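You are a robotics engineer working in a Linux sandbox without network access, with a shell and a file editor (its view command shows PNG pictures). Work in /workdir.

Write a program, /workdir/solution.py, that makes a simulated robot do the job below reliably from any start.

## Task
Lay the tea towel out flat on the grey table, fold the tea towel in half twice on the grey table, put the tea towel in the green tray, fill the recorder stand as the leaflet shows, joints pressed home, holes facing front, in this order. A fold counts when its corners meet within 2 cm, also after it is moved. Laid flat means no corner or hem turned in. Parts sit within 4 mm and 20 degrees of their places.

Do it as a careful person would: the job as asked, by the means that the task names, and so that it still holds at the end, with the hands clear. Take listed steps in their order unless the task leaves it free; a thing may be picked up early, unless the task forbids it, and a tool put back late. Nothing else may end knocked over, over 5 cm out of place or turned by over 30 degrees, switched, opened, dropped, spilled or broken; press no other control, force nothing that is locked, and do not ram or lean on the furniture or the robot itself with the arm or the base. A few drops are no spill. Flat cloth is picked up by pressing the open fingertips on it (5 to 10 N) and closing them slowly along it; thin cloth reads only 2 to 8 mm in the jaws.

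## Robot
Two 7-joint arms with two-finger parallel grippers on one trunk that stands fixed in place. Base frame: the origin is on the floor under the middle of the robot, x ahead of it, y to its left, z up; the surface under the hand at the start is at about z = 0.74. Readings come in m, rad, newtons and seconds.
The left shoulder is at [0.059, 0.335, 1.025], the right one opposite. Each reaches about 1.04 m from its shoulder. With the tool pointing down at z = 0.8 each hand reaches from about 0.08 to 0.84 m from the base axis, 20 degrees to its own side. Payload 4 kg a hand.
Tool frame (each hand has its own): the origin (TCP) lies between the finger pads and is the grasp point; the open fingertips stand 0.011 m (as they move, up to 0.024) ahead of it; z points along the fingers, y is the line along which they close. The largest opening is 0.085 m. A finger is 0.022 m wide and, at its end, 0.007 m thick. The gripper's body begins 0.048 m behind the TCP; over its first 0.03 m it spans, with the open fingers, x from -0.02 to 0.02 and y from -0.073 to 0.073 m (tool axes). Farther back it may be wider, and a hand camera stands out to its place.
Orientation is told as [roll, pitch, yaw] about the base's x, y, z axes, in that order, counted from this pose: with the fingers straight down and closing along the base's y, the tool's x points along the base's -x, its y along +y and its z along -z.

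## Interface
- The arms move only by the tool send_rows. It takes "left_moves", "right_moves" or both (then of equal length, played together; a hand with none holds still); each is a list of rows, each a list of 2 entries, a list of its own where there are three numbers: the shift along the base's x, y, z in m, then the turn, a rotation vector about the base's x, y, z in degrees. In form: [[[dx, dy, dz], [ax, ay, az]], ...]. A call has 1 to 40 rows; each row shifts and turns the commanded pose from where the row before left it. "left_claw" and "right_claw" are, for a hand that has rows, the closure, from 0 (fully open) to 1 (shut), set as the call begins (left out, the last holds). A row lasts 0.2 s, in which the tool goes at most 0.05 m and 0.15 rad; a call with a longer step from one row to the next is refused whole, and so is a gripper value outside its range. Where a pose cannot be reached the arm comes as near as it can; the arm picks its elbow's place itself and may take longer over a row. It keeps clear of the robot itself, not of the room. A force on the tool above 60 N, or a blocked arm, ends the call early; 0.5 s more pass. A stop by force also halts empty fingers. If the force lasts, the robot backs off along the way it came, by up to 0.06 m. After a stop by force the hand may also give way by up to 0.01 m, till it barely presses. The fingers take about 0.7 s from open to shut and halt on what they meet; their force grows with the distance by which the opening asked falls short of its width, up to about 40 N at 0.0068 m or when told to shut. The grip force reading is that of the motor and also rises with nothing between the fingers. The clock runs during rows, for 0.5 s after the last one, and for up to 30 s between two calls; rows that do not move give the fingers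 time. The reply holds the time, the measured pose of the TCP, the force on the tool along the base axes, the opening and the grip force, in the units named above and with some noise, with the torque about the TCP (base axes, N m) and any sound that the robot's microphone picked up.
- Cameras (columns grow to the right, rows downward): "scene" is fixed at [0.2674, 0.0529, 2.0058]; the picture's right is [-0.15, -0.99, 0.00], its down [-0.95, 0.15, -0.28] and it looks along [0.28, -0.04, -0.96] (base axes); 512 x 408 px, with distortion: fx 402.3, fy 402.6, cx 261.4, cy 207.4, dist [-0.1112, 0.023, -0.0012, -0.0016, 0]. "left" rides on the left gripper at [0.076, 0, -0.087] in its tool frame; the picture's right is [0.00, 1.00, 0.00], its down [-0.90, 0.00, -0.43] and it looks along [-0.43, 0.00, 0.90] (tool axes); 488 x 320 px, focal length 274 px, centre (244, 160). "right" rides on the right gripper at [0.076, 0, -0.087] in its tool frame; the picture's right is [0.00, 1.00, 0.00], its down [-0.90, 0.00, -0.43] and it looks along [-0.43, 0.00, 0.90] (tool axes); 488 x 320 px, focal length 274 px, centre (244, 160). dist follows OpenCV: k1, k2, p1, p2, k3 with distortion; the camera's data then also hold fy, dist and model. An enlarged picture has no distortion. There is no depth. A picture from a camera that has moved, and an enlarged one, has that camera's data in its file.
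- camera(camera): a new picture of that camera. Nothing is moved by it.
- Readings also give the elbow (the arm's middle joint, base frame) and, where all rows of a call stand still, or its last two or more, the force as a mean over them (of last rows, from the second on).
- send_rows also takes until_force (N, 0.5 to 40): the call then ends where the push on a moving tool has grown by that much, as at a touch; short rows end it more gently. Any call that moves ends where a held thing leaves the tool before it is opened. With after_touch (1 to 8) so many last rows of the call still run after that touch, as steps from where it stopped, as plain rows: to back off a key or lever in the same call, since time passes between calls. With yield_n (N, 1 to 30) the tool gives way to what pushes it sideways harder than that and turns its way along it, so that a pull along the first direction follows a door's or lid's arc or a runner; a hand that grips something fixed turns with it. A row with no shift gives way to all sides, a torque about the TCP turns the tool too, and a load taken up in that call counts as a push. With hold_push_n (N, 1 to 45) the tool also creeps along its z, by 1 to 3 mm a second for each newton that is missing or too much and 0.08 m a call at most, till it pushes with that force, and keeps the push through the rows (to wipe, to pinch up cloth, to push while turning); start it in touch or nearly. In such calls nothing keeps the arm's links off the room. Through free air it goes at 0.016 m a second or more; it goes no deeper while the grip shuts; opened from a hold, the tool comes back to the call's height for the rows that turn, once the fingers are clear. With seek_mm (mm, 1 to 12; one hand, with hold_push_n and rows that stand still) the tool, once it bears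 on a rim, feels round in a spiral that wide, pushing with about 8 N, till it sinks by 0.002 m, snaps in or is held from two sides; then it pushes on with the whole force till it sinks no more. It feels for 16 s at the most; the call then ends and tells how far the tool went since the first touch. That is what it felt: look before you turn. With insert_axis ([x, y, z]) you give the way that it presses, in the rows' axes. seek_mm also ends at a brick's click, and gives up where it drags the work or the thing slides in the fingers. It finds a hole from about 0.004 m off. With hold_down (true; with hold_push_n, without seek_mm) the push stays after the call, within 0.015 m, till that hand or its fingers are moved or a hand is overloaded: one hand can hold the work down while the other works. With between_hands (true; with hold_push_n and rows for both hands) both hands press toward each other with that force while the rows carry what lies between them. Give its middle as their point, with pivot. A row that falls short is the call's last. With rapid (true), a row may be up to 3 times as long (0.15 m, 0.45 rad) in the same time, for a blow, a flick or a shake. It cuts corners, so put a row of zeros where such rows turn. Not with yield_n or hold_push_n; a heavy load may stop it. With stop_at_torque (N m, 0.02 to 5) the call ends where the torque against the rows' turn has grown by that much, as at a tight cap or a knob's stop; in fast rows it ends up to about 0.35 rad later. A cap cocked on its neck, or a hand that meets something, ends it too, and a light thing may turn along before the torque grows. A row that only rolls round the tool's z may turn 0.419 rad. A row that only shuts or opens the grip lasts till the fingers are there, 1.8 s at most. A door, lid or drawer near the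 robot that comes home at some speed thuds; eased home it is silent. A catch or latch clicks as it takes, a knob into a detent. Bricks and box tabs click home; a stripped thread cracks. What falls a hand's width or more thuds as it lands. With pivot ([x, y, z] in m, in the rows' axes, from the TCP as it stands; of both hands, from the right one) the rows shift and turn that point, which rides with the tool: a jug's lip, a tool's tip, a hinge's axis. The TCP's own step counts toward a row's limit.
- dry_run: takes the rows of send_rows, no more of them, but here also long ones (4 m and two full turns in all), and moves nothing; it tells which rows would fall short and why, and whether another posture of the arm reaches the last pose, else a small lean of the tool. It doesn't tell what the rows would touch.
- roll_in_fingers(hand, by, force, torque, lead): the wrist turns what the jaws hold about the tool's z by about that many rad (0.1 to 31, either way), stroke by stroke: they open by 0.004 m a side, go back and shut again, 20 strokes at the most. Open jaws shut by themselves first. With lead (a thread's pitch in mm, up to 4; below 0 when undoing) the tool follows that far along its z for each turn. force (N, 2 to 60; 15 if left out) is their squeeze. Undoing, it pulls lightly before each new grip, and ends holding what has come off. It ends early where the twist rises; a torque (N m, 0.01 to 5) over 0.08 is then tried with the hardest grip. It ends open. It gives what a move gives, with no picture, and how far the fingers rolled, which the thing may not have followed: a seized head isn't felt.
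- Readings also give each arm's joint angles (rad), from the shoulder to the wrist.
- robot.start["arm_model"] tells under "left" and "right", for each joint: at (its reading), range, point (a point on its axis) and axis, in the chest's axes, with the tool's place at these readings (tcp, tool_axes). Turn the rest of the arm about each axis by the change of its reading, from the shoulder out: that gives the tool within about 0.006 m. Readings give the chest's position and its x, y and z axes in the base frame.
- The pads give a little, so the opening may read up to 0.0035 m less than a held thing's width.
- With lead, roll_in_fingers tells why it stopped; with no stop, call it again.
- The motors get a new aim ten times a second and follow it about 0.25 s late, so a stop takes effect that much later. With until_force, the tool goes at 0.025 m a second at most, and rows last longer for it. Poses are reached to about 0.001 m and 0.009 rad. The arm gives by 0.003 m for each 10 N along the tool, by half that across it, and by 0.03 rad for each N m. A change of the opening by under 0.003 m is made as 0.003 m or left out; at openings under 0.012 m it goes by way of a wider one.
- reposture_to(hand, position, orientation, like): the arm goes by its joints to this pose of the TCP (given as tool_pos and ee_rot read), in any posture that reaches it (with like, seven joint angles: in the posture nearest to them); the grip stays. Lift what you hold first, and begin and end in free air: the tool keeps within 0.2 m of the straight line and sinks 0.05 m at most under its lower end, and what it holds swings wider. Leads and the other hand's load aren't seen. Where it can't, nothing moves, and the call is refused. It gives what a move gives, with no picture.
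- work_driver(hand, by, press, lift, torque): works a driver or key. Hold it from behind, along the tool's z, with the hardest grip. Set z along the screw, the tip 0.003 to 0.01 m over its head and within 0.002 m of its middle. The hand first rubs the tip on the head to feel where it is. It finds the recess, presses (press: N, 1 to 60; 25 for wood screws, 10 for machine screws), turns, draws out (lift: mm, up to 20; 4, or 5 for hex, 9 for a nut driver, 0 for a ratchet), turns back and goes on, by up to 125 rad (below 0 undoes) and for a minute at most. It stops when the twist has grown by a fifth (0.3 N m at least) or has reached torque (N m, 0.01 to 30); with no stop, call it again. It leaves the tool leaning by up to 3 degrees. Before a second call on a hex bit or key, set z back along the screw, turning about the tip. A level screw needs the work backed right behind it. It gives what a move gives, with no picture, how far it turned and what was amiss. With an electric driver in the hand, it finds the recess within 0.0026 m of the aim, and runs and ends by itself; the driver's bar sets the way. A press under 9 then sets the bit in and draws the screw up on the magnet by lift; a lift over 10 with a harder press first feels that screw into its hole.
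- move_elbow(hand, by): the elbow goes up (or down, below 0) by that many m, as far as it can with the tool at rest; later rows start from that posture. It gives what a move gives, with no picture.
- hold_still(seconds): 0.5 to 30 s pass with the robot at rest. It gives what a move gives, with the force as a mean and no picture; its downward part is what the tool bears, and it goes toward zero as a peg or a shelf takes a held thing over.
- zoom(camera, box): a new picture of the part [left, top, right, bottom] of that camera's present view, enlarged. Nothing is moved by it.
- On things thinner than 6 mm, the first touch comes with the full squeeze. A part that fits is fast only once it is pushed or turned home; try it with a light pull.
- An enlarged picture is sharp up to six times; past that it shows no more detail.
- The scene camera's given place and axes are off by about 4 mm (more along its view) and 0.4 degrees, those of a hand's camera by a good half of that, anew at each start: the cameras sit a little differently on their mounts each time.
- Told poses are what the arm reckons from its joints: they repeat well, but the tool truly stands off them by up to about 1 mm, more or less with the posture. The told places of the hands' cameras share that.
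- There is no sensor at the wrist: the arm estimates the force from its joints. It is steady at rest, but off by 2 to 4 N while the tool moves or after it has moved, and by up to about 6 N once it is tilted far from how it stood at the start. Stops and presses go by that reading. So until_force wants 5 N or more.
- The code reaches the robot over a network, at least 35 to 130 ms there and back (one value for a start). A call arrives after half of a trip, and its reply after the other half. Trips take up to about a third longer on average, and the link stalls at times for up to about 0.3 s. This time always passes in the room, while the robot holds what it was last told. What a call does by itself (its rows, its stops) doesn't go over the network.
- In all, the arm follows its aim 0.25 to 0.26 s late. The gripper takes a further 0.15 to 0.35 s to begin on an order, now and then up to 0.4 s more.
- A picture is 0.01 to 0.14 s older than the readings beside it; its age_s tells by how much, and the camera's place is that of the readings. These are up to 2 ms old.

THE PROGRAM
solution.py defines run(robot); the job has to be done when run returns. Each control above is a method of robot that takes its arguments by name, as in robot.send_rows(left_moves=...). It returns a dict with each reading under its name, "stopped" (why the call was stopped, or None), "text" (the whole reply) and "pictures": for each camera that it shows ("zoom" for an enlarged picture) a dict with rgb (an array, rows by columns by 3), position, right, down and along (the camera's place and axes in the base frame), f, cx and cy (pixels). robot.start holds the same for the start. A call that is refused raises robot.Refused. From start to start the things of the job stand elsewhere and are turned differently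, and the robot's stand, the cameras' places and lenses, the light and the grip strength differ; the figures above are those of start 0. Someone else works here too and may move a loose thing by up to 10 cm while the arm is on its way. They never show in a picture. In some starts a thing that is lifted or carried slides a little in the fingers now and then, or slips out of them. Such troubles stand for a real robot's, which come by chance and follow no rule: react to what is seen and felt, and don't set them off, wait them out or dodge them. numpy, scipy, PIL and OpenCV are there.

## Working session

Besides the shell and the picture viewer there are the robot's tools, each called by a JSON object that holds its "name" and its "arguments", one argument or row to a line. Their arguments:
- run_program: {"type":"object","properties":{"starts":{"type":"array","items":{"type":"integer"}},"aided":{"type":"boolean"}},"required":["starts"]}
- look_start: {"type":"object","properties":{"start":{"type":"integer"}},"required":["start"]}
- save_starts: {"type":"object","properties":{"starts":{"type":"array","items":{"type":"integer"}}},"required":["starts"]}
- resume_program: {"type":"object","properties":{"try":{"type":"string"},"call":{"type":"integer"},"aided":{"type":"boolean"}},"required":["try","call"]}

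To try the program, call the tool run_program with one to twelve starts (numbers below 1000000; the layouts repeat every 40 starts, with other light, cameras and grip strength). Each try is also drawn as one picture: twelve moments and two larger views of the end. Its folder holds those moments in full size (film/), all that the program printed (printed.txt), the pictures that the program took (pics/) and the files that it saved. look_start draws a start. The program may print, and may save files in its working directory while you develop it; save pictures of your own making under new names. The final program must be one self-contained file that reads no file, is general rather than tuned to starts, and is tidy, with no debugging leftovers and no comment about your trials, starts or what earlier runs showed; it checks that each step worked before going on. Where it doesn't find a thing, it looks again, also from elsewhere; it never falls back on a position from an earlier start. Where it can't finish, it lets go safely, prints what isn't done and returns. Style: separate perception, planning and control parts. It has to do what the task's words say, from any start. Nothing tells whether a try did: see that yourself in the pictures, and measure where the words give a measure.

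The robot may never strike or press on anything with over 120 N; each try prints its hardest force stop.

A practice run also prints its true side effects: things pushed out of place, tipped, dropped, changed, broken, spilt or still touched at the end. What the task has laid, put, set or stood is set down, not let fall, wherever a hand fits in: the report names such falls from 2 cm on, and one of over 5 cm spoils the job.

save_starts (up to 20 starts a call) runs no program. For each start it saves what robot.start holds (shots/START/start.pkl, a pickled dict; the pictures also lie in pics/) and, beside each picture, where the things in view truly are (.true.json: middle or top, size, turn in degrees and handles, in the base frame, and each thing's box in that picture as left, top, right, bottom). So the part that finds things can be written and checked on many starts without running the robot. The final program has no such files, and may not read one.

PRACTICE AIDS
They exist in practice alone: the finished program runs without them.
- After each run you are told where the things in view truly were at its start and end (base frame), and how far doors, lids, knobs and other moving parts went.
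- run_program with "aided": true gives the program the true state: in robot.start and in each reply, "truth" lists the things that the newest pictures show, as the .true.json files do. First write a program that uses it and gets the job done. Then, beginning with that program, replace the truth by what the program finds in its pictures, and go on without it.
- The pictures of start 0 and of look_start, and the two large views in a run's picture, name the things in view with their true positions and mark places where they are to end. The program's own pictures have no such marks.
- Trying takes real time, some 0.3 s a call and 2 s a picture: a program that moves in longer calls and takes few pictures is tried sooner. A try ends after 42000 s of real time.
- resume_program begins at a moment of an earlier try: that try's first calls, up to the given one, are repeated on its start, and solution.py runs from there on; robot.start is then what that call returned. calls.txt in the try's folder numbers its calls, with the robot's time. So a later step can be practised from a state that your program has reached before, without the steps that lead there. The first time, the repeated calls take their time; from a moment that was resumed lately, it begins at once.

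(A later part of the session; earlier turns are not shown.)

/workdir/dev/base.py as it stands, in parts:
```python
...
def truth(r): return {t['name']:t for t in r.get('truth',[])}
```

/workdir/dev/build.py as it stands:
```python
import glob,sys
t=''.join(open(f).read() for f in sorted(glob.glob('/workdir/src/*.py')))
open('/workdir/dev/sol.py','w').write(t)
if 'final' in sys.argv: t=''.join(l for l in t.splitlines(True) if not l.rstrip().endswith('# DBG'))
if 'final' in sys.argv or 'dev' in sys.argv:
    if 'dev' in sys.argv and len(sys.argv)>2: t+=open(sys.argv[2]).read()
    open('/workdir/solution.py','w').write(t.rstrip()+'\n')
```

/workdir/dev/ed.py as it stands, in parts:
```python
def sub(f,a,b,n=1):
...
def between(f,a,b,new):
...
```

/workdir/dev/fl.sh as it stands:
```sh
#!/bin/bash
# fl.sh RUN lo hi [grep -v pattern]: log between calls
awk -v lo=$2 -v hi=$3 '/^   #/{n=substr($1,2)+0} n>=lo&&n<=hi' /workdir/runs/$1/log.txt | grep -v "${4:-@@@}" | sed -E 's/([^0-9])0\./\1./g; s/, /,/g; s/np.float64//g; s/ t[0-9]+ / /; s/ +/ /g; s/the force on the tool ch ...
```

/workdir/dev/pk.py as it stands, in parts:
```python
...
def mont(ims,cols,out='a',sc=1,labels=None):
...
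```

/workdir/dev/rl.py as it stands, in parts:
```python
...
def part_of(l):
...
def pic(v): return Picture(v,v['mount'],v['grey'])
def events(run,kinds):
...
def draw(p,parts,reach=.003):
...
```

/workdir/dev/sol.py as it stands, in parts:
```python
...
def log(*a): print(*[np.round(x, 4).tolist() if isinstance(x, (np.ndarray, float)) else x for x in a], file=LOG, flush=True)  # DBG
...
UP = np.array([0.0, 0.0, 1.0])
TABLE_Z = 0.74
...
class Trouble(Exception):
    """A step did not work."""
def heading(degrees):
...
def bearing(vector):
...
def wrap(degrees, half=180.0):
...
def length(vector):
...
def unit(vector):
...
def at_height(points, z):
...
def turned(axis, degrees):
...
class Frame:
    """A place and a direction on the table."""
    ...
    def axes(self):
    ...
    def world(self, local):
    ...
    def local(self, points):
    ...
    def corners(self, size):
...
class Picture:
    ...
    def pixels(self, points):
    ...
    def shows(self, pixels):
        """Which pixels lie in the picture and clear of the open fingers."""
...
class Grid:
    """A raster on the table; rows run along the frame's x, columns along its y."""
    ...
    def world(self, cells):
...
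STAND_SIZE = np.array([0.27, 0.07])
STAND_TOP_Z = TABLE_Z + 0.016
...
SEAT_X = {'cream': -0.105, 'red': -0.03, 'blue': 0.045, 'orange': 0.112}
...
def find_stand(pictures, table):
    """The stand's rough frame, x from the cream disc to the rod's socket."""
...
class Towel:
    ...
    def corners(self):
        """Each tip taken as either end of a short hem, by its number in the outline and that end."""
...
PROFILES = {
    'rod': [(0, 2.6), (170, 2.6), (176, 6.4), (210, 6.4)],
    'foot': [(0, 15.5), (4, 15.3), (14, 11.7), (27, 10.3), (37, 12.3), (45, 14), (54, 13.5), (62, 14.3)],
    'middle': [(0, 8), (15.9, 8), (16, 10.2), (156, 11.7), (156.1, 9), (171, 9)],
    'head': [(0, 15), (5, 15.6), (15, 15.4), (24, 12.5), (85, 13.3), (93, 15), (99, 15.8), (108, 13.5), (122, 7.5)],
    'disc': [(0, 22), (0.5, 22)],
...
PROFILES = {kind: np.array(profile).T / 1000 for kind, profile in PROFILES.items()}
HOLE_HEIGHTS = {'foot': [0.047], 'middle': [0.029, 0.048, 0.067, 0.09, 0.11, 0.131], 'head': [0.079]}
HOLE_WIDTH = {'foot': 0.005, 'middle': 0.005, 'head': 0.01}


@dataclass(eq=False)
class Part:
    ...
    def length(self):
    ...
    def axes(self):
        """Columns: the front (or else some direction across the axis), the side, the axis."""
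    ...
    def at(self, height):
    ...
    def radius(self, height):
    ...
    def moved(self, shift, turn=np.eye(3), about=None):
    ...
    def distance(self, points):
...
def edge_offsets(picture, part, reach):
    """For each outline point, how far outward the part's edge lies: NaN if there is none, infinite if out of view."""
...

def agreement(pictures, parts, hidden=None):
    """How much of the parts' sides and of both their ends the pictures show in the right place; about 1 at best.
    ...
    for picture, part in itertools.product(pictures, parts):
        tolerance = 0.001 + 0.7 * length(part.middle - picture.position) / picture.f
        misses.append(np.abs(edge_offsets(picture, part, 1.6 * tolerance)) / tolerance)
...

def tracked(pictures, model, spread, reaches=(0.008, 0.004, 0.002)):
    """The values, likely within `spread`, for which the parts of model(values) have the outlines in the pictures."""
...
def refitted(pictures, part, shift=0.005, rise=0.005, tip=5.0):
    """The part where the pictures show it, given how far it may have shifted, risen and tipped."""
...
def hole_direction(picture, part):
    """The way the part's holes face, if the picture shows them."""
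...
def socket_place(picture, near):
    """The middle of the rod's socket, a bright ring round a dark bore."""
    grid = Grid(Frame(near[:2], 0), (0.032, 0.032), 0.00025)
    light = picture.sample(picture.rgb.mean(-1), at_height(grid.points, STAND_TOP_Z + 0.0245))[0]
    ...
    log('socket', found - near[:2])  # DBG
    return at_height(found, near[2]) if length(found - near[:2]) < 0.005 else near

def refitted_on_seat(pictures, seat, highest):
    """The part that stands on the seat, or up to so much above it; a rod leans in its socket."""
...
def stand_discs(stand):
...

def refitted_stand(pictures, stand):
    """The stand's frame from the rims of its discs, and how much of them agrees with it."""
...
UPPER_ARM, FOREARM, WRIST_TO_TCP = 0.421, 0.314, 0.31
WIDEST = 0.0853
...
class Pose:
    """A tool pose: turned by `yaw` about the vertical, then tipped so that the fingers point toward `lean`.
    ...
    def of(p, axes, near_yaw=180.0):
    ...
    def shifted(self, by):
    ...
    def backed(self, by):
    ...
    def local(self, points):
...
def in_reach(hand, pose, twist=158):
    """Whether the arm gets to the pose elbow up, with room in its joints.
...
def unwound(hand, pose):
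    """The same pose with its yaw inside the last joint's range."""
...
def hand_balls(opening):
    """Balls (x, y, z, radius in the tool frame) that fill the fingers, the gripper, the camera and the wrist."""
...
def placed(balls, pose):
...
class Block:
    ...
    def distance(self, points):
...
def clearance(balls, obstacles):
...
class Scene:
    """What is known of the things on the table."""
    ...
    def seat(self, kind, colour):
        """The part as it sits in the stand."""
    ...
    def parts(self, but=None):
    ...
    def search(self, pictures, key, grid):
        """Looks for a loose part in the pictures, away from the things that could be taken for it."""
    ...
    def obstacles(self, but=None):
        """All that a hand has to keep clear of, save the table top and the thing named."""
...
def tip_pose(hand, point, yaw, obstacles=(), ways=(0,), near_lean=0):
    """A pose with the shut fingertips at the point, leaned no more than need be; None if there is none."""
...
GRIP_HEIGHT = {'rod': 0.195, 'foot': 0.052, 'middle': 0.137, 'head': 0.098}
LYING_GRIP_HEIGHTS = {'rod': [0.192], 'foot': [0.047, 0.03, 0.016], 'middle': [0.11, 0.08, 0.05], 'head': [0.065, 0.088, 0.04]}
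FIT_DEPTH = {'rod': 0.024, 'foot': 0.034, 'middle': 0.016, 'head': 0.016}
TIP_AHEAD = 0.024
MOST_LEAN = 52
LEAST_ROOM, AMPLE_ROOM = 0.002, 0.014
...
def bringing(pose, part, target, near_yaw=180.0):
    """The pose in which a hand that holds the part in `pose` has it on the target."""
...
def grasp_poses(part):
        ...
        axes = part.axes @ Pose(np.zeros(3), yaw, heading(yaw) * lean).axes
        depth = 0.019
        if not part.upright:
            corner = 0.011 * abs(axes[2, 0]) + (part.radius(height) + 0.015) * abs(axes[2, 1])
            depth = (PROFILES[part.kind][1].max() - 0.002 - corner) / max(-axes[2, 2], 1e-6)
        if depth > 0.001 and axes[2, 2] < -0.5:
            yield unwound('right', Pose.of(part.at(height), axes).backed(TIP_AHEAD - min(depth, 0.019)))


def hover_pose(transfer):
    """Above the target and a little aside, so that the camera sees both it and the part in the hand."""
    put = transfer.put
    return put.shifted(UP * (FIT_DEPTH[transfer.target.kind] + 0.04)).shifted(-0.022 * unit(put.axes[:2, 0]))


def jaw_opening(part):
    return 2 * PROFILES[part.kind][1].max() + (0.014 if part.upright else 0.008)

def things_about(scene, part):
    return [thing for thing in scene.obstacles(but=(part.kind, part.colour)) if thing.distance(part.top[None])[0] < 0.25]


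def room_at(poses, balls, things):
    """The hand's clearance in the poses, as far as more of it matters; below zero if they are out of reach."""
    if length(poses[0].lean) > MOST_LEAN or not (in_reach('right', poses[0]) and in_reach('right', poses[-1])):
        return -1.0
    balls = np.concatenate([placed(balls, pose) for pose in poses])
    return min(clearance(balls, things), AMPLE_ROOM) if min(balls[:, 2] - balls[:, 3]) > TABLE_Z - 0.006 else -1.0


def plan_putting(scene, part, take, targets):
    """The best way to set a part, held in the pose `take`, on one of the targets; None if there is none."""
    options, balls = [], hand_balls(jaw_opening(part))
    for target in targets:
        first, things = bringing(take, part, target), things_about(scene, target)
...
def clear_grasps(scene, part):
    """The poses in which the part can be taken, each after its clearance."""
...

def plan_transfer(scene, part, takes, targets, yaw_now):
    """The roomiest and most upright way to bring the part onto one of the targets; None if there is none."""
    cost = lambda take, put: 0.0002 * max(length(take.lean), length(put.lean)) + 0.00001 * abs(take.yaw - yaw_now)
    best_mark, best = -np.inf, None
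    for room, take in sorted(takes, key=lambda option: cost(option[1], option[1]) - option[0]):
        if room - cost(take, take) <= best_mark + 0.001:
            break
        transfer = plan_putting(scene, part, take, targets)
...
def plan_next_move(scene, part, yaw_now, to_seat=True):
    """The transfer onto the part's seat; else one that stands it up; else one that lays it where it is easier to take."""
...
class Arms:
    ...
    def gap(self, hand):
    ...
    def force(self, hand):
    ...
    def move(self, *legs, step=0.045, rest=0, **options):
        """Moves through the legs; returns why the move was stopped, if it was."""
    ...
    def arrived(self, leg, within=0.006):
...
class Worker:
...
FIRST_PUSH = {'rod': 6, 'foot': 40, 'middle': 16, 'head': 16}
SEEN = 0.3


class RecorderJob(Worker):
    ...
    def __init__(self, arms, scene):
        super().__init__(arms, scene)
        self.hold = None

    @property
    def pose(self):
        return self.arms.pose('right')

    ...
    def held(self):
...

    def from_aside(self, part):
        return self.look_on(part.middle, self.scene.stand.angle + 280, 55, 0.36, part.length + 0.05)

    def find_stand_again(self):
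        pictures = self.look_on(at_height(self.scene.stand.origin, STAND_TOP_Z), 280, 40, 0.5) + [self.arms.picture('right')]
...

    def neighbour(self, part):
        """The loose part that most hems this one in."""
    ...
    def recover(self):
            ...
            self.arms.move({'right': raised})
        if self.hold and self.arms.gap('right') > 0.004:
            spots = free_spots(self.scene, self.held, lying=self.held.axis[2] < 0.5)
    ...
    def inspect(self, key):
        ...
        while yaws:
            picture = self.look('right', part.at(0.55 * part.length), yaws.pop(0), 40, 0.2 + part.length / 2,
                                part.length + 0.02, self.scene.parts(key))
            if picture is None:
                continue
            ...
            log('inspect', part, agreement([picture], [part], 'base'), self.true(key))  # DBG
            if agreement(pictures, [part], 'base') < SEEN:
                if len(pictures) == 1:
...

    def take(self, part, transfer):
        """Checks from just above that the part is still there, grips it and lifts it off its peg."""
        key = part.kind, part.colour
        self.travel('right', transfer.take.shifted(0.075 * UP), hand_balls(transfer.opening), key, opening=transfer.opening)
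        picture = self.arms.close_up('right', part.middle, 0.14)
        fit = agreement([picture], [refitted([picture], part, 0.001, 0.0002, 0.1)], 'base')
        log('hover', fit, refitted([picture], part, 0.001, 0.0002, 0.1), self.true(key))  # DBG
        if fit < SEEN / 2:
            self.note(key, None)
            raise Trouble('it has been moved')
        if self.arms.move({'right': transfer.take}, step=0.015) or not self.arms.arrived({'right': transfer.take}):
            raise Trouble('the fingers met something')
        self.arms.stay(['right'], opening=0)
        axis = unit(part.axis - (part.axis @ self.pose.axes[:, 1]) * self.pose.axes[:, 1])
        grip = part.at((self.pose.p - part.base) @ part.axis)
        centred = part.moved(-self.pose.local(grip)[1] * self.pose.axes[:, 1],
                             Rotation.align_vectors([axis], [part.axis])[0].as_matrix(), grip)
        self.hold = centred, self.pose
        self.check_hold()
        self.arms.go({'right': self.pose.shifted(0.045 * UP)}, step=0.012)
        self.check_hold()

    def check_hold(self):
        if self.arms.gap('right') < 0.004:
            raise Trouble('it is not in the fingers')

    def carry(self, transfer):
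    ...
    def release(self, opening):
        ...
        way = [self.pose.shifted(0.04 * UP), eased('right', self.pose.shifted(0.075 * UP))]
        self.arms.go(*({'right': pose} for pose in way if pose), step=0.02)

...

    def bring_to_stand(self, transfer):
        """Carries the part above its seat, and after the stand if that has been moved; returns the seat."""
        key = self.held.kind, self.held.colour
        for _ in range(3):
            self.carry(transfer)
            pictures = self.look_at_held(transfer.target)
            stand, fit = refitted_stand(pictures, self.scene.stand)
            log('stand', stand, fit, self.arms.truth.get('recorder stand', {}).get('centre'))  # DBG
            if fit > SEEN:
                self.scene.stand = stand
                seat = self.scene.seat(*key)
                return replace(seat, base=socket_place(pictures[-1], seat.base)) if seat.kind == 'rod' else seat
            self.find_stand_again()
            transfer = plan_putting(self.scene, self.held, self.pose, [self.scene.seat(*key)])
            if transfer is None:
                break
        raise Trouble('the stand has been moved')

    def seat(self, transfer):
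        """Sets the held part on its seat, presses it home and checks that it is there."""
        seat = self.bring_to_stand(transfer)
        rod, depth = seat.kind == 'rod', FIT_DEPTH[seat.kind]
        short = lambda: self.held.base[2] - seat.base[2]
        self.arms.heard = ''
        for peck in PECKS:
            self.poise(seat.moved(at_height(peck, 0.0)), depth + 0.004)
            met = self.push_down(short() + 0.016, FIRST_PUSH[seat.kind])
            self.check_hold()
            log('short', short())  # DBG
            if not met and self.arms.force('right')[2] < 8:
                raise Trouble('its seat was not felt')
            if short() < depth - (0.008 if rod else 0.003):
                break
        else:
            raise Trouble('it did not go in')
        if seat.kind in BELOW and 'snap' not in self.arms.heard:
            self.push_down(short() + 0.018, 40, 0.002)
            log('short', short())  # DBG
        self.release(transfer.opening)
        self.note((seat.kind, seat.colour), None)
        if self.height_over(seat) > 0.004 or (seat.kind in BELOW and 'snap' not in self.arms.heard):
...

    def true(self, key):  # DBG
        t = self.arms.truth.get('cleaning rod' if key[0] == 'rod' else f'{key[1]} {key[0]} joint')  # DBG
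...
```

View /workdir/view/a.png

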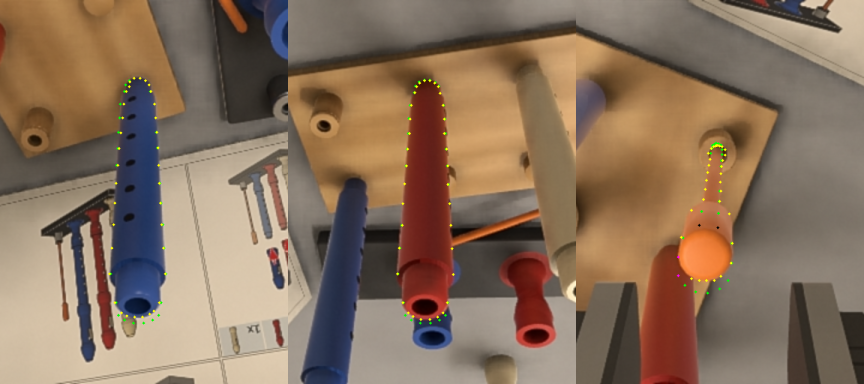

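```bash
cd /workdir && cat dev/ed.py && python - <<'E'
import sys; sys.path.insert(0,'dev')
from ed import *
sub('40',"def agreement(pictures, parts, hidden=None):","def agreement(pictures, parts, hidden=None, slack=0.001):")
sub('40',"tolerance = 0.001 + 0.7 *","tolerance = slack + 0.7 *")
E
python dev/build.py; cat > dev/t30.py <<'E'
from rl import *
rng=np.random.default_rng(0); R={'hover':[], 'inspect':[]}
for d in sorted(glob.glob('/workdir/runs/095*')):
    run=d.split('/')[-1]
    for l,vs in events(run,('hover','inspect')):
        v=[v for v in vs if v['hand']=='right'][-1]
        if l.startswith('hover'): v=[v for v in vs if v['hand']=='right' and v['poses']['right'][3]<.07][-1]
        p=pic(v); part=part_of(l); k=l.split()[0]
        off=refitted([p],part.moved(at_height(heading(rng.uniform(0,360))*rng.uniform(.02,.06),0.)),.001,.0002,.1)
        R[k].append([agreement([p],[x],'base',s) for x in (part,off) for s in (.001,.003)]+[int(run[9:]),v['call']])
for k,a in R.items():
    a=np.array(a); print(k,len(a))
    for j in range(4): o=np.argsort(a[:,j] if j<2 else -a[:,j])[:8]; print('  ',j,[f'{a[i,j]:.2f}'+(f'@{a[i,4]:.0f}#{a[i,5]:.0f}' if j==1 else '') for i in o])
E
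cd dev; time python t30.py
```

```text
def sub(f,a,b,n=1):
    import glob
    f=glob.glob('/workdir/src/'+f+'*')[0]; t=open(f).read(); assert t.count(a)>=1 and (n==0 or t.count(a)==n),(f,t.count(a),a[:60]); open(f,'w').write(t.replace(a,b))
def between(f,a,b,new):
    import glob
    f=glob.glob('/workdir/src/'+f+'*')[0]; t=open(f).read(); i=t.index(a); j=t.index(b,i+1) if b else len(t); open(f,'w').write(t[:i]+new+t[j:])
hover 138
   0 ['0.11', '0.11', '0.11', '0.12', '0.12', '0.12', '0.12', '0.16']
   1 ['0.08@122#408', '0.10@140#497', '0.13@157#635', '0.13@157#619', '0.13@157#709', '0.13@157#648', '0.13@157#661', '0.13@157#680']
   2 ['0.36', '0.35', '0.35', '0.25', '0.22', '0.16', '0.12', '0.11']
   3 ['0.48', '0.47', '0.40', '0.35', '0.32', '0.29', '0.28', '0.25']
inspect 233
   0 ['0.03', '0.03', '0.03', '0.05', '0.05', '0.11', '0.11', '0.11']
   1 ['0.03@125#705', '0.03@125#707', '0.05@125#369', '0.05@137#498', '0.06@137#500', '0.16@125#367', '0.18@157#489', '0.67@154#404']
   2 ['0.76', '0.68', '0.58', '0.45', '0.34', '0.27', '0.26', '0.26']
   3 ['0.76', '0.76', '0.76', '0.73', '0.66', '0.51', '0.44', '0.35']
real	0m7.637s
user	0m6.790s
sys	0m0.756s
```

```bash
cd /workdir/dev && cat > t29.py <<'E'
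from rl import *
ims=[]
for run,kind,call in (('095_start157','hover',619),('095_start122','hover',408),('095_start140','hover',497),('095_start157','inspect',489)):
    for l,vs in events(run,(kind,)):
        if vs[-1]['call']==call:
            p=pic(vs[-1]); part=part_of(l); print(l[:150]); print(np.round(1000*edge_offsets(p,part,.004),1).tolist()); ims.append(draw(p,[part],.004)[:,250:730])
mont(ims,4,sc=.6)
E
python t29.py
```

```text
hover 0.1173 [red head [0.623, -0.3137, 0.8118] tilt 0.2@-165 front -162] ('T', [0.623, -0.314, 0.811], 0, -163.0)
[nan, nan, inf, inf, nan, nan, -0.4, 1.2, inf, -0.2, inf, inf, -0.2, nan, inf, inf, nan, nan, -1.4, 1.0, inf, -0.4, inf, inf, 0.0, 0.0, -0.8, -2.0, -2.0, nan, nan, nan, nan, nan, nan, nan]
hover 0.4774 [blue foot [0.3491, -0.4229, 0.7814] tilt 0.1@9 front 71] ('T', [0.35, -0.423, 0.781], 0, 72.0)
[0.0, inf, inf, inf, inf, inf, inf, inf, nan, nan, nan, nan, nan, inf, inf, inf, inf, inf, inf, inf, nan, -0.4, nan, nan, nan, nan, nan, -1.2, -0.4, -0.4, -0.4, nan, nan, nan, nan, nan]
hover 0.4774 [blue foot [0.362, -0.3965, 0.7814] tilt 0.2@25 front 178] ('T', [0.363, -0.396, 0.781], 0, 176.0)
[nan, inf, inf, inf, inf, inf, inf, inf, -0.8, 0.0, nan, nan, -0.6, inf, inf, inf, inf, inf, inf, inf, nan, nan, nan, nan, nan, nan, 0.0, 0.0, -0.2, nan, nan, nan, nan, -1.0, -0.8, -0.4]
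inspect [blue head [0.5873, -0.3721, 0.7655] tilt 89.4@-161 front None] 0.1758 ('T', [0.588, -0.371, 0.765], 89, -159.0)
[0.2, -0.2, inf, 0.2, 0.0, -0.2, -0.6, -1.0, 0.4, -0.8, -1.2, -1.0, -1.0, -1.6, inf, 0.0, -0.6, -0.8, -0.8, -0.8, 1.4, -0.6, -0.8, 0.2, -0.8, 0.0, 0.2, 0.4, 0.2, 0.0, nan, nan, nan, nan, nan, nan]
(384, 1152, 3)
```

View /workdir/view/a.png

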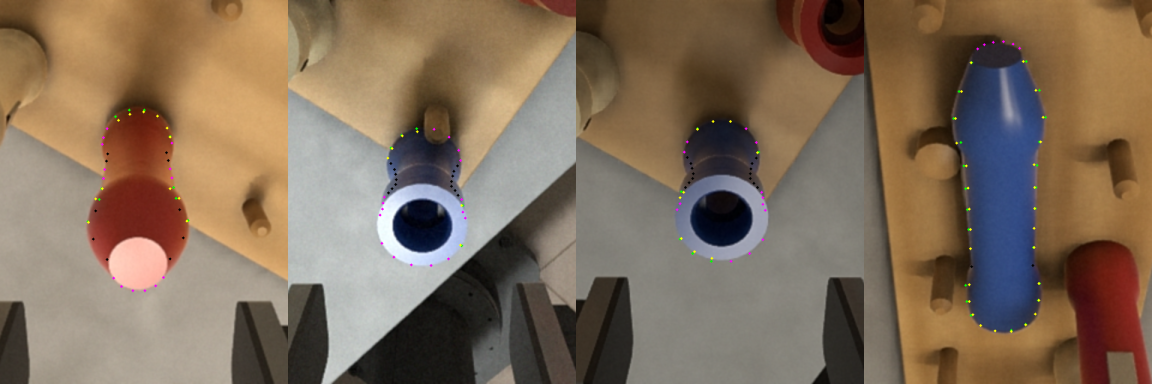

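```bash
cd /workdir/dev && cat > t31.py <<'E'
from rl import *
R=[];ims=[];labs=[]
for d in sorted(glob.glob('/workdir/runs/095*')+glob.glob('/workdir/runs/090*')):
    run=d.split('/')[-1]
    for l,vs in events(run,('inspect',)):
        part=part_of(l); m=re.search(r"'T', (\[.*?\]), (\d+), (\S+)\)",l)
        if part.kind=='rod' or not part.upright or not m or length(part.middle-eval(m[1]))>.01: continue
        p=pic(vs[-1]); f=hole_direction(p,part); T=float(m[3]); ob=wrap(T-bearing(p.position-part.base)); el=np.degrees(np.arccos(unit(p.position-part.at(HOLE_HEIGHTS[part.kind][-1]))[2]))
        e=wrap(bearing(f)-T) if f is not None else np.nan; R.append((part.kind,part.colour,e,ob,el))
        if abs(e)>4.5 or (f is None and abs(ob)<45):
            print(run[9:],vs[-1]['call'],part.colour,part.kind,'err %.0f oblique %.0f tilt %.0f'%(e,ob,el))
            u,v=p.pixels(part.at(HOLE_HEIGHTS[part.kind][-1]-.005)); ims.append(cv2.getRectSubPix(p.rgb,(90,90),(float(u),float(v)))); labs.append(run[9:]+' %.0f'%e)
for k in HOLE_HEIGHTS:
    a=np.array([r[2:] for r in R if r[0]==k]); a=a[np.isfinite(a[:,0])]; print(k,len(a),np.round(np.percentile(np.abs(a[:,0]),[50,90,100]),1),'tilts',np.percentile(a[:,2],[0,10,50]).round())
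mont(ims,6,sc=2,labels=labs)
E
python t31.py
```

```text
154 420 blue foot err nan oblique 2 tilt 15
154 430 blue foot err -11 oblique 71 tilt 41
foot 45 [ 0.6  1.5 11.3] tilts [21. 31. 42.]
middle 53 [1.  1.9 3.6] tilts [28. 44. 45.]
head 52 [1.  2.2 4.3] tilts [41. 41. 41.]
(180, 360, 3)
```

View /workdir/view/a.png

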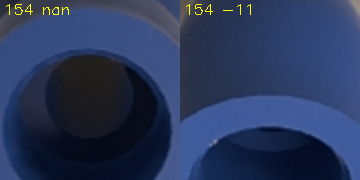

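```bash
cd /workdir && dev/fl.sh 095_start125 594 598; dev/fl.sh 095_start154 413 418 "find\|inspect" | cut -c1-200;  dev/fl.sh 095_start150 511 516 | cut -c1-160; grep -B1 -A3 "^stand F.* 0.03 " runs/095_start152/log.txt | cut -c1-150; grep -m2 "^stand F\|^socket" -A0 runs/095_start152/log.txt | cut -c1-150; grep -h "^socket" runs/095*/log.txt | tr '\n' ' '
```

```text
 #594 r<[.6716,-.1958,1.1302] y168 l13@2> F[.2,-.9,-.3] g.0455 e[.31,-.27,1.36] 
 #595 r<[.6715,-.1958,1.1305] y168 l13@2> F[.3,-.8,-.4] g.0 e[.31,-.27,1.36] 
 #596 r<[.6719,-.1954,1.1046] y168 l15@4> F[-.2,-1.7,34.8] g.0 e[.29,-.27,1.37] 40 snap 
 #597 r<[.6726,-.1958,1.1051] y168 l15@4> F[.9,-1.1,-.1] g.0848 e[.29,-.27,1.37] 
 #598 r<[.6717,-.1958,1.1496] y168 l14@4> F[-.2,-.1,.3] g.0848 e[.3,-.27,1.36] 
SHORT {'right': <[.6726,-.1958,1.1801] y168 l17@5>} []
TROUBLE a hand did not get where it was sent
FIT ('head','blue')
 #414 r<[.556,-.3318,.8509] y31 l1@49> F[.4,-1.1,1.1] g.0451 e[.32,-.25,1.35] 
 #415 r<[.5561,-.3317,.8511] y31 l1@49> F[.3,-1.1,1.4] g.0311 e[.32,-.25,1.35] 
 #416 r<[.5557,-.3316,.8966] y31 l1@43> F[1.2,1.0,-1.0] g.0311 e[.3,-.26,1.37] 
 #417 r<[.6514,-.4335,.898] y31 l0@57> F[-.1,.0,-.1] g.0 e[.38,-.31,1.3] the held thing left the tool; the commanded pose 
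TROUBLE stopped in row 6 (right hand): the held thing left the tool; the commanded pose is now the measured one
 #418 r<[.6509,-.4338,.9581] y31 l0@31> F[-.4,.4,.9] g.0 e[.36,-.32,1.32] 
FIT ('foot','blue')
 #512 r<[.56,-.2327,.8077] y329 l0@-76> F[-1.2,.3,.9] g.0452 e[.35,-.33,1.33] 
 #513 r<[.56,-.2327,.8081] y329 l0@-31> F[-1.2,.4,1.1] g.0284 e[.35,-.33,1.33] 
 #514 r<[.56,-.2338,.853] y329 l0@-31> F[-2.9,-.2,-1.3] g.0284 e[.33,-.34,1.35] 
 #515 r<[.5276,-.159,.8876] y346 l0@-59> F[-1.8,-1.1,.1] g.0 e[.31,-.31,1.36] the held thing left the tool; the commanded pose 
TROUBLE stopped in row 4 (right hand): the held thing left the tool; the commanded pose is now the measured one
 #516 r<[.5273,-.1589,.9484] y346 l0@-40> F[-2.2,-.4,-.5] g.0 e[.28,-.32,1.38] 
FIT ('foot','cream')
in hand [0.0004, -0.0, 0.0001] 0.951 1 [orange rod [0.7625, -0.1822, 0.9282] tilt 0.1@57 front None] ('T', [0.763, -0.182, 0.928], 0, 165.0)
stand Frame(origin=array([ 0.67790083, -0.21303179]), angle=np.float64(18.0)) 0.03 [0.619, -0.223, 0.765]
   #477 t1055 l<[0.6391, 0.0086, 1.0735] y280 l15@-80> F[-1.1, -0.1, 0.7] g0.0848 e[0.34, 0.19, 1.31]  
   #479 t1059 l<[0.4489, 0.4001, 1.1301] y270 l0@90> F[1.0, -0.1, 1.4] g0.0848 e[0.14, 0.32, 1.44]  
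stand score 1.0837
stand Frame(origin=array([ 0.67790083, -0.21303179]), angle=np.float64(18.0)) 0.03 [0.619, -0.223, 0.765]
--
stand Frame(origin=array([ 0.61973253, -0.22288236]), angle=np.float64(17.970850700941714)) 0.3259 [0.619, -0.223, 0.765]
socket [-0.0004, -0.0004] socket [0.0001, -0.0001] socket [-0.0004, -0.0001] socket [0.0001, -0.0004] socket [-0.0004, -0.0004] socket [-0.0001, -0.0016] socket [-0.0001, 0.0001] socket [-0.0004, 0.0004] socket [-0.0004, -0.0001] 
```

```bash
cd /workdir && cp -r src dev/src_ctx15a && python - <<'E'
import sys; sys.path.insert(0,'dev')
from ed import *
# perception
between('40',"def refitted_stand(",None,'''def refitted_stand(pictures, stand, joints=()):
    """The stand's frame from the rims of its discs and the joints in it, and how much of them agrees with it."""
    model = lambda v: [part.moved(at_height(v[:2], 0.0), turned(UP, v[2]), at_height(stand.origin, 0.0))
                       for part in (*stand_discs(stand), *joints)]
    found = tracked(pictures, model, [0.005, 0.005, 2])
    return Frame(stand.origin + found[:2], stand.angle + found[2]), max(agreement(pictures, [part], 'base') for part in model(found))

''')
sub('40',"grid = Grid(Frame(near[:2], 0), (0.032, 0.032), 0.00025)","grid = Grid(Frame(near[:2], 0), (0.036, 0.036), 0.00025)")
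sub('40',"length(found - near[:2]) < 0.005","length(found - near[:2]) < 0.006")
E
grep -l "plan_next_move" dev/t*.py; cat $(grep -l "plan_next_move" dev/t*.py | tail -1) | head -50; sed -n 141,157p src/20_scene.py
```

```text
dev/t9.py
import sys; sys.path.insert(0,'/workdir/dev')
from sol import *
for r in ['029_start62','029_start76','029_start79']:
    sc=pickle.load(open(f'/tmp/scene_{r}.pkl','rb'))
    for key in LEAFLET_ORDER:
        p=sc.loose[key]
        while not p.upright:
            t=time.time(); tr=plan_next_move(sc,p,180); print(r,p,tr and (tr.take,tr.put,tr.target,round(tr.room,4)),round(time.time()-t,1))
            if not tr: break
            p=sc.loose[key]=tr.target
        sc.loose.pop(key); sc.fitted.append(key)
def find_stand(pictures, table):
    """The stand's rough frame, x from the cream disc to the rod's socket."""
    grid = table_grid(table, 0.003)
    maps = [mosaic(pictures, grid, name, STAND_TOP_Z) for name in (*COLOURS, 'black')]

    def pattern(x, y):
        apart = [np.hypot(x - SEAT_X[colour], y) for colour in COLOURS]
        edge = box_distance(x, y, STAND_SIZE)
        plate = share((edge < 0) & (np.min(apart, 0) > DISC_RADIUS)) - share((edge > 0) & (edge < 0.015))
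        return [share((d < DISC_RADIUS) & (d > 0.012)) / 3 for d in apart] + [plate]

    frame, score = best_fit(grid, maps, pattern, 0.16, range(-180, 180, 3))
    log('stand score', score)  # DBG
    return frame if score > 0.8 else None
```

```bash
cd /workdir && python - <<'E'
import sys; sys.path.insert(0,'dev')
from ed import *
sub('40',"max(agreement(pictures, [part], 'base') for part in model(found))","agreement(pictures, model(found))")
E
python dev/build.py; cat > dev/t32.py <<'E'
from rl import *
rng=np.random.default_rng(0); R=[]
for d in sorted(glob.glob('/workdir/runs/095*')):
    run=d.split('/')[-1]; fitted=[]; st=pickle.load(open(d+'/state.pkl','rb')); sc=Scene(*[Frame(*f) for f in st[2]]); o=[]
    for l,vs in events(run,('in hand','seated','stand F')):
        if l.startswith('seated'): p=part_of(l); fitted.append((p.kind,p.colour)); continue
        if l.startswith('in hand'): held=part_of(l); continue
        m=re.search(r"array\((\[.*?\])\), angle=np.float64\((.*?)\)\) (\S+) (\[.*\])",l); sc.stand=old=Frame(np.array(eval(m[1])),float(m[2])); T=np.array(eval(m[4]))[:2]
        if length(T-old.origin)>.02: continue
        ps=[pic(v) for v in vs[-2:]]; J=lambda:[sc.seat(*k) for k in fitted if k[0]!='rod']
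        new,fit=refitted_stand(ps,old,J()); x=[SEAT_X[held.colour],0]; dd=1000*(new.world(x)-old.world(x))
        b=''
        if held.kind in BELOW:
            below=sc.seat(BELOW[held.kind],held.colour); e=1000*(refitted(ps[-1:],below,.001,.0002,.5).top-below.top); b='/%.1f,%.1f'%tuple(e[:2])
        sc.stand=Frame(old.origin+heading(rng.uniform(0,360))*rng.uniform(.02,.08),old.angle); f2=refitted_stand(ps,sc.stand,J())[1]
        R.append((float(m[3]),fit,f2))
        if held.kind=='head': o.append(f'{held.colour[0]}h(%.1f,%.1f{b})'%tuple(dd))
    print(run[9:],*o)
R=np.array(R); print(np.sort(R[:,0])[:14].round(2),np.sort(R[:,1])[:14].round(2),np.sort(R[:,2])[-8:].round(2),sep='\n')
E
cd dev; time python t32.py
```

```text
Traceback (most recent call last):
  File "/workdir/dev/t32.py", line 11, in <module>
    new,fit=refitted_stand(ps,old,J()); x=[SEAT_X[held.colour],0]; dd=1000*(new.world(x)-old.world(x))
            ~~~~~~~~~~~~~~^^^^^^^^^^^^
  File "/workdir/dev/sol.py", line 843, in refitted_stand
    return Frame(stand.origin + found[:2], stand.angle + found[2]), agreement(pictures, model(found))
                                                                    ~~~~~~~~~^^^^^^^^^^^^^^^^^^^^^^^^
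  File "/workdir/dev/sol.py", line 703, in agreement
    zones = zip(('sides', 'base', 'top'), np.split(np.array(misses), [-12, -6], 1))
                                                   ~~~~~~~~^^^^^^^^
ValueError: setting an array element with a sequence. The requested array has an inhomogeneous shape after 1 dimensions. The detected shape was (8,) + inhomogeneous part.

real	0m0.717s
user	0m0.825s
sys	0m0.076s
```

```bash
cd /workdir && python - <<'E'
import sys; sys.path.insert(0,'dev')
from ed import *
sub('40',"    return Frame(stand.origin + found[:2], stand.angle + found[2]), agreement(pictures, model(found))",
"""    marks = [agreement(pictures, parts) for parts in (model(found)[:3], model(found)[3:]) if parts]
    return Frame(stand.origin + found[:2], stand.angle + found[2]), max(marks)""")
E
python dev/build.py; cd dev; time python t32.py
```

```text
120 bh(0.2,-0.0/0.1,0.1) rh(0.1,-0.1/0.1,-0.3) ch(-0.3,0.1/-0.3,-0.0)
122 bh(0.3,-0.2/0.4,-0.3) rh(-0.1,-0.0/-0.3,-0.4) ch(-0.1,-0.3/-0.3,-0.3)
123 bh(0.8,0.4/0.8,0.4) rh(0.4,0.3/0.4,0.4) ch(0.2,0.6/0.5,0.6)
125 bh(-0.5,-0.3/-1.0,-0.2) rh(-0.2,-0.2/-0.4,-0.5) ch(-0.5,-0.5/-1.2,-0.6)
128 bh(-1.3,-0.6/-1.3,-0.9) rh(-0.6,-0.3/-1.1,-0.3) ch(-0.6,-0.5/-0.9,-0.6)
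133 bh(0.7,-1.2/0.5,-1.5) rh(0.7,-0.1/0.8,-0.3) ch(0.3,-0.0/1.5,-0.1)
137 bh(0.1,0.4/0.4,0.7) rh(0.0,0.0/0.1,0.1) ch(0.2,0.3/0.3,0.2)
140 bh(-0.0,-0.0/-0.2,-0.1) rh(0.1,0.0/-0.1,-0.1) ch(-0.1,0.2/0.0,0.0)
150 bh(0.2,-0.2/0.4,-0.2) rh(0.2,0.1/0.3,0.0) ch(-0.2,0.1/-0.2,0.4)
152 bh(0.2,0.3/0.4,0.3) rh(-0.1,0.3/-0.3,0.6) ch(0.1,0.5/0.6,1.0)
154 rh(-0.0,0.1/-0.3,0.2) ch(-0.0,0.8/0.0,1.0)
157 bh(-0.2,-0.4/-0.2,-0.2) bh(1.1,0.1/0.8,0.0) bh(1.4,3.4/0.3,1.7) bh(-0.4,-0.1/-0.3,-0.4) ch(-0.4,0.0/-0.2,0.2) ch(-0.1,0.4/0.0,0.6)
[0.   0.   0.   0.   0.   0.   0.19 0.19 0.26 0.33 0.35 0.4  0.44 0.44]
[0.   0.   0.   0.19 0.19 0.26 0.29 0.33 0.35 0.4  0.44 0.44 0.46 0.47]
[0.12 0.14 0.14 0.15 0.15 0.15 0.2  0.29]
real	0m19.454s
user	0m19.294s
sys	0m0.300s
```

```bash
cd /workdir && python - <<'E'
import sys; sys.path.insert(0,'dev')
from ed import *
# planning
sub('65',"{'rod': [0.192],","{'rod': [0.192, 0.14, 0.09, 0.04],")
between('65',"        depth = 0.019\n","def hover_pose",'''        depth = 0.019
        if not part.upright:
            corner = 0.011 * abs(axes[2, 0]) + (part.radius(height) + 0.015) * abs(axes[2, 1])
            depth = (axis_height(part, height) - 0.0015 - corner) / max(-axes[2, 2], 1e-6)
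        if depth > (-0.005 if part.kind == 'rod' and height > 0.18 and yaw % 180 == 0 else 0.001) and axes[2, 2] < -0.5:
            yield unwound('right', Pose.of(part.at(height), axes).backed(TIP_AHEAD - min(depth, 0.019)))


def axis_height(part, along):
    """How high the axis of a lying part is above the table."""
    radii = PROFILES[part.kind][1]
    return np.interp(along, (0, 0.176), radii[[0, -1]]) if part.kind == 'rod' else radii.max()


''')
between('65',"def things_about","def plan_putting",'''def things_about(scene, part):
    """The two walls, and then what is near the part."""
    things = scene.obstacles(but=(part.kind, part.colour))
    return things[:2] + [thing for thing in things[2:] if thing.distance(np.array([part.base, part.top])).min() < 0.25]


def room_at(poses, balls, things):
    """The hand's clearance in the poses, as far as more of it matters; below zero if they are out of reach."""
    if length(poses[0].lean) > MOST_LEAN or not (in_reach('right', poses[0]) and in_reach('right', poses[-1])) \\
            or clearance(np.array([[*poses[0].backed(WRIST_TO_TCP + 0.04).p, 0.095]]), things[:2]) < 0:
        return -1.0
    balls = np.concatenate([placed(balls, pose) for pose in poses])
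    return min(clearance(balls, things), AMPLE_ROOM) if min(balls[:, 2] - balls[:, 3]) > TABLE_Z - 0.006 else -1.0


''')
between('65',"def plan_transfer","    best_mark, best",'''def plan_transfer(scene, part, takes, targets, yaw_now):
    """The roomiest and most upright way to bring the part onto one of the targets; None if there is none."""
    def cost(take, put):
        looks_away = part.upright and put.axes[2, 0] < -0.25
        return 0.0002 * max(length(take.lean), length(put.lean)) + 0.00001 * abs(take.yaw - yaw_now) + 0.003 * looks_away

''')
# control
between('90',"    def find_stand_again","    def neighbour",'''    def stand_has_moved(self):
        """Looks for the stand from aside, and notes where it is if that is elsewhere."""
        pictures = self.look_on(at_height(self.scene.stand.origin, STAND_TOP_Z), 280, 40, 0.5) + [self.arms.picture('right')]
        stand = find_stand(pictures, self.scene.table)
        if stand is None:
            raise Trouble('the stand was not found')
        stand = refitted_stand(pictures, stand)[0]
        moved = np.abs(stand.corners(STAND_SIZE) - self.scene.stand.corners(STAND_SIZE)).max() > 0.005
        if moved:
            self.scene.stand = stand
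        return moved

    def fit(self, key):
        """Brings one part onto its seat and makes sure of it there."""
        last = Trouble('no grip on it suits its seat')
        for _ in range(12):
            try:
                log('FIT', key)  # DBG
                if key not in self.scene.fitted:
                    self.advance(key)
                if key in self.scene.fitted:
                    return self.make_sure(self.scene.seat(*key))
            except Trouble as trouble:
                log('TROUBLE', trouble)  # DBG
                last = trouble
                self.recover()
        raise last

    def advance(self, key):
        """Seats the part, or sets it down for a new grip if it lies or faces the wrong way, or else moves what hems it in."""
        part = self.inspect(key)
        transfer = plan_next_move(self.scene, part, self.pose.yaw)
        if transfer is None:
            part = self.inspect(self.neighbour(part))
            transfer = plan_next_move(self.scene, part, self.pose.yaw, to_seat=False)
        log('plan', transfer)  # DBG
        if transfer is None:
            raise Trouble('there is no room to take it')
        self.take(part, transfer)
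        if transfer.seats:
            self.seat(transfer)
        else:
            self.set_down(transfer)

''')
sub('90',"if self.hold and self.arms.gap('right') > 0.004:","if self.hold and self.arms.gap('right') > 0.0015:")
sub('90',"if self.arms.gap('right') < 0.004:","if self.arms.gap('right') < 0.0015:")
sub('90',"if agreement(pictures, [part], 'base') < SEEN:","if not shows(pictures, part):")
between('90',"    def take(self","    def check_hold",'''    def take(self, part, transfer):
        self.grip(part, transfer)
        self.arms.go({'right': self.pose.shifted(0.045 * UP)}, step=0.012)
        self.check_hold()

    def grip(self, part, transfer):
        """Checks from just above that the part is still there, and grips it. Glare may hide it, so it is doubted only once."""
        key = part.kind, part.colour
        self.travel('right', transfer.take.shifted(0.075 * UP), hand_balls(transfer.opening), key, opening=transfer.opening)
        picture = self.arms.close_up('right', part.middle, 0.14)
        log('hover', agreement([picture], [refitted([picture], part, 0.001, 0.0002, 0.1)], 'base', .003), refitted([picture], part, 0.001, 0.0002, 0.1), self.true(key))  # DBG
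        if key not in self.doubted and not shows([picture], refitted([picture], part, 0.001, 0.0002, 0.1)):
            self.doubted.add(key)
            raise Trouble('it has been moved')
        if self.arms.move({'right': transfer.take}, step=0.015, until_force=12) or not self.arms.arrived({'right': transfer.take}):
            if length(self.pose.p - transfer.take.p) > 0.004:
                raise Trouble('the fingers met something')
        self.arms.stay(['right'], opening=0)
        axis = unit(part.axis - (part.axis @ self.pose.axes[:, 1]) * self.pose.axes[:, 1])
        middle = part.at((self.pose.p - part.base) @ part.axis)
        centred = part.moved(-self.pose.local(middle)[1] * self.pose.axes[:, 1],
                             Rotation.align_vectors([axis], [part.axis])[0].as_matrix(), middle)
        self.hold = centred, self.pose
        self.check_hold()

''')
sub('90',"""        if self.arms.move({'right': transfer.take}, step=0.015, until_force=12) or not self.arms.arrived({'right': transfer.take}):
            if length(self.pose.p - transfer.take.p) > 0.004:
                raise Trouble('the fingers met something')
""","""        self.arms.move({'right': transfer.take}, step=0.015, until_force=12)
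        if not self.arms.arrived({'right': transfer.take}):
            raise Trouble('the fingers met something')
""")
sub('90',"        self.hold = None\n\n    @property\n    def pose","        self.hold = None\n        self.doubted = set()\n\n    @property\n    def pose")
sub('90',"self.arms.go(*({'right': pose} for pose in way if pose), step=0.02)","self.arms.move(*({'right': pose} for pose in way if pose), step=0.02)")
between('90',"    def bring_to_stand","    def true(self",'''    def bring_to_stand(self, transfer):
        """Carries the part above its seat, and after the stand if that has been moved; returns the seat."""
        key = self.held.kind, self.held.colour
        for _ in range(3):
            self.carry(transfer)
            pictures = self.look_at_held(transfer.target)
            joints = [self.scene.seat(kind, colour) for kind, colour in self.scene.fitted if kind != 'rod']
            stand, fit = refitted_stand(pictures, self.scene.stand, joints)
            log('stand', stand, fit, self.arms.truth.get('recorder stand', {}).get('centre'))  # DBG
            if fit > SEEN:
                self.scene.stand = stand
            if fit > SEEN or not self.stand_has_moved():
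                seat = self.scene.seat(*key)
                return replace(seat, base=socket_place(pictures[-1], seat.base)) if seat.kind == 'rod' else seat
            transfer = plan_putting(self.scene, self.held, self.pose, [self.scene.seat(*key)])
            if transfer is None:
                break
        raise Trouble('the stand has been moved')

    def seat(self, transfer):
        """Feels the held part onto its seat, pushes it home and lets go of it."""
        seat = self.bring_to_stand(transfer)
        rod, depth = seat.kind == 'rod', FIT_DEPTH[seat.kind]
        short = lambda: self.held.base[2] - seat.base[2]
        self.arms.heard = ''
        for peck in PECKS:
            self.poise(seat.moved(at_height(peck, 0.0)), depth + 0.004)
            met = self.push_down(short() + 0.016, FIRST_PUSH[seat.kind])
            self.check_hold()
            log('short', short())  # DBG
            if not met and self.arms.force('right')[2] < 8:
                raise Trouble('its seat was not felt')
            if short() < depth - (0.008 if rod else 0.003):
                break
        else:
            raise Trouble('it did not go in')
        if seat.kind in BELOW and 'snap' not in self.arms.heard:
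            self.push_down(short() + 0.018, 40, 0.002)
            log('short', short())  # DBG
        self.note((seat.kind, seat.colour), None)
        self.scene.fitted.append((seat.kind, seat.colour))
        self.release(transfer.opening)

    def make_sure(self, seat):
        """Checks a part on its seat; presses it home and turns its holes to the front if need be."""
        if self.height_over(seat) > 0.004 or (seat.kind in BELOW and 'snap' not in self.arms.heard):
            self.press_home(seat)
            if self.height_over(seat) > 0.007:
                raise Trouble('it does not go home')
        if seat.kind != 'rod':
            picture = self.look_at(seat, bearing(-seat.front))
            front = picture and hole_direction(picture, refitted([picture], seat, 0.002, 0.0002, 0.1))
            log('front', front is not None and wrap(bearing(front) - bearing(seat.front)), self.true((seat.kind, seat.colour)))  # DBG
            if front is not None and abs(wrap(bearing(front) - bearing(seat.front))) > 10:
                self.twist(replace(seat, front=front), seat)
                raise Trouble('its holes do not face front')

    def height_over(self, seat):
        """How far above its seat a part stands that has been let go there."""
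        pictures = [self.arms.close_up('right', seat.middle, 0.14), *self.from_aside(seat)]
        found = refitted_on_seat(pictures, seat, FIT_DEPTH[seat.kind])
        marks = [agreement(own, [found], 'base', 0.002) for own in (pictures, pictures[:1], pictures[-1:])]
        log('seated', found, found.base[2] - seat.base[2], np.array(marks), self.true((seat.kind, seat.colour)))  # DBG
        if max(marks) < SEEN * (1.7 if seat.kind == 'rod' else 1):
            self.scene.fitted.remove((seat.kind, seat.colour))
            raise Trouble('it is not on its seat')
        return found.base[2] - seat.base[2]

    def press_home(self, seat):
        """Presses on the part's top with the fingertips, harder than the grip could."""
        log('PRESS')  # DBG
        opening, pose = 0.015 * (seat.kind == 'foot'), pressing(self.scene, seat, self.pose.yaw)
        self.travel('right', pose, hand_balls(WIDEST), (seat.kind, seat.colour), opening=opening)
        self.arms.stay(['right'], 2)
        self.push_down(FIT_DEPTH[seat.kind] + 0.04, 6 if seat.kind == 'rod' else 40, 0.0025)
        self.release(opening)

    def twist(self, part, seat):
        log('TWIST')  # DBG
        transfer = plan_transfer(self.scene, part, clear_grasps(self.scene, part), [seat], self.pose.yaw)
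        if transfer:
            self.grip(part, transfer)
            pose, self.hold = bringing(self.pose, self.held, replace(self.held, front=seat.front), self.pose.yaw), None
            self.arms.move({'right': pose})
            self.release(transfer.opening)

''')
sub('90',"""            picture = self.look('right', part.at(0.55 * part.length), yaws.pop(0), 40, 0.2 + part.length / 2,
                                part.length + 0.02, self.scene.parts(key))
""","""            picture = self.look_at(part, yaws.pop(0))
""")
sub('90',"    def from_aside(self, part):","""    def look_at(self, part, yaw):
        return self.look('right', part.at(0.55 * part.length), yaw, 40, 0.2 + part.length / 2, part.length + 0.02,
                         self.scene.parts((part.kind, part.colour)))

    def from_aside(self, part):""")
sub('90',"SEEN = 0.3\n","")
sub('40',"HOLE_WIDTH = {'foot': 0.005, 'middle': 0.005, 'head': 0.01}\n","HOLE_WIDTH = {'foot': 0.005, 'middle': 0.005, 'head': 0.01}\nSEEN = 0.3\n")
sub('40',"def tracked(pictures",'''def shows(pictures, part):
    return agreement(pictures, [part], 'base', 0.003) > SEEN


def tracked(pictures''')
sub('65',"def jaw_opening(part):",'''def pressing(scene, seat, yaw_now):
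    """A pose with the fingertips above a part that stands too high on its seat."""
    for yaw in sorted(range(60, 301, 20), key=lambda yaw: abs(yaw - yaw_now)):
        pose = tip_pose('right', seat.top, yaw, scene.obstacles((seat.kind, seat.colour)), (0, -30, 30))
        if pose:
            return tip_pose('right', seat.top + (FIT_DEPTH[seat.kind] + 0.012) * UP, yaw, ways=(0, -30, 30))
    raise Trouble('there is no room to press it home')


def jaw_opening(part):''')
E
python dev/build.py; ls shots | tr '\n' ' '; python - <<'E'
import json,glob
f=sorted(glob.glob('/workdir/shots/2/pics/*scene*.true.json')+glob.glob('/workdir/shots/2/*scene*.true.json'))[0]; print(f); 
for t in json.load(open(f))[3:8]: print({k:v for k,v in t.items() if k in('name','centre','yaw','tilt','top')})
E
```

```text
0 1 10 11 12 13 14 15 16 17 18 19 2 20 21 22 23 24 25 26 27 28 29 3 30 31 32 33 34 35 36 37 38 39 4 5 6 7 8 9 /workdir/shots/2/pics/000_scene.true.jsonTraceback (most recent call last):
  File "<stdin>", line 3, in <module>
KeyError: slice(3, 8, None)
```

```bash
cd /workdir && cat dev/tru.py | head -30; python - <<'E'
import json,glob
d=json.load(open('/workdir/shots/2/pics/000_scene.true.json')); print(d.keys())
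for t in d['things'][1:8]: print({k:v for k,v in t.items() if k in('name','centre','yaw','tilt','top')})
print([t['name'] for t in d['things']])
E
ls runs/*/state.pkl | sed 's/.*start//; s/\/.*//' | awk '{print $1%40}' | sort -n | uniq | tr '\n' ' '
```

```text
import json,numpy as np
def things(s):
    d={}
    for c in ['scene','left','right']:
        d.update({t['name']:t for t in json.load(open(f'/workdir/shots/{s%40}/pics/000_{c}.true.json'))['things']})
    return d
dict_keys(['time_s', 'things'])
{'name': 'grey table', 'top': [0.638, -0.04, 0.74], 'yaw': -93.0}
{'name': 'towel tray', 'top': [0.503, 0.26, 0.744], 'yaw': -89.0}
{'name': 'recorder stand', 'centre': [0.48, -0.257, 0.765], 'yaw': -102.0, 'tilt': 0}
{'name': 'cleaning rod', 'centre': [0.624, -0.471, 0.855], 'yaw': -83.0, 'tilt': 4}
{'name': 'cream foot joint', 'centre': [0.423, -0.434, 0.781], 'yaw': -83.0, 'tilt': 0}
{'name': 'red foot joint', 'centre': [0.368, -0.51, 0.781], 'yaw': -83.0, 'tilt': 0}
{'name': 'blue foot joint', 'centre': [0.35, -0.423, 0.781], 'yaw': 162.0, 'tilt': 0}
['tea towel', 'grey table', 'towel tray', 'recorder stand', 'cleaning rod', 'cream foot joint', 'red foot joint', 'blue foot joint', 'cream middle joint', 'cream head joint', 'red middle joint', 'red head joint', 'blue middle joint', 'blue head joint', 'drying board', 'green tray']
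0 1 2 3 5 6 8 9 11 12 13 17 20 22 25 30 32 34 36 37 
```

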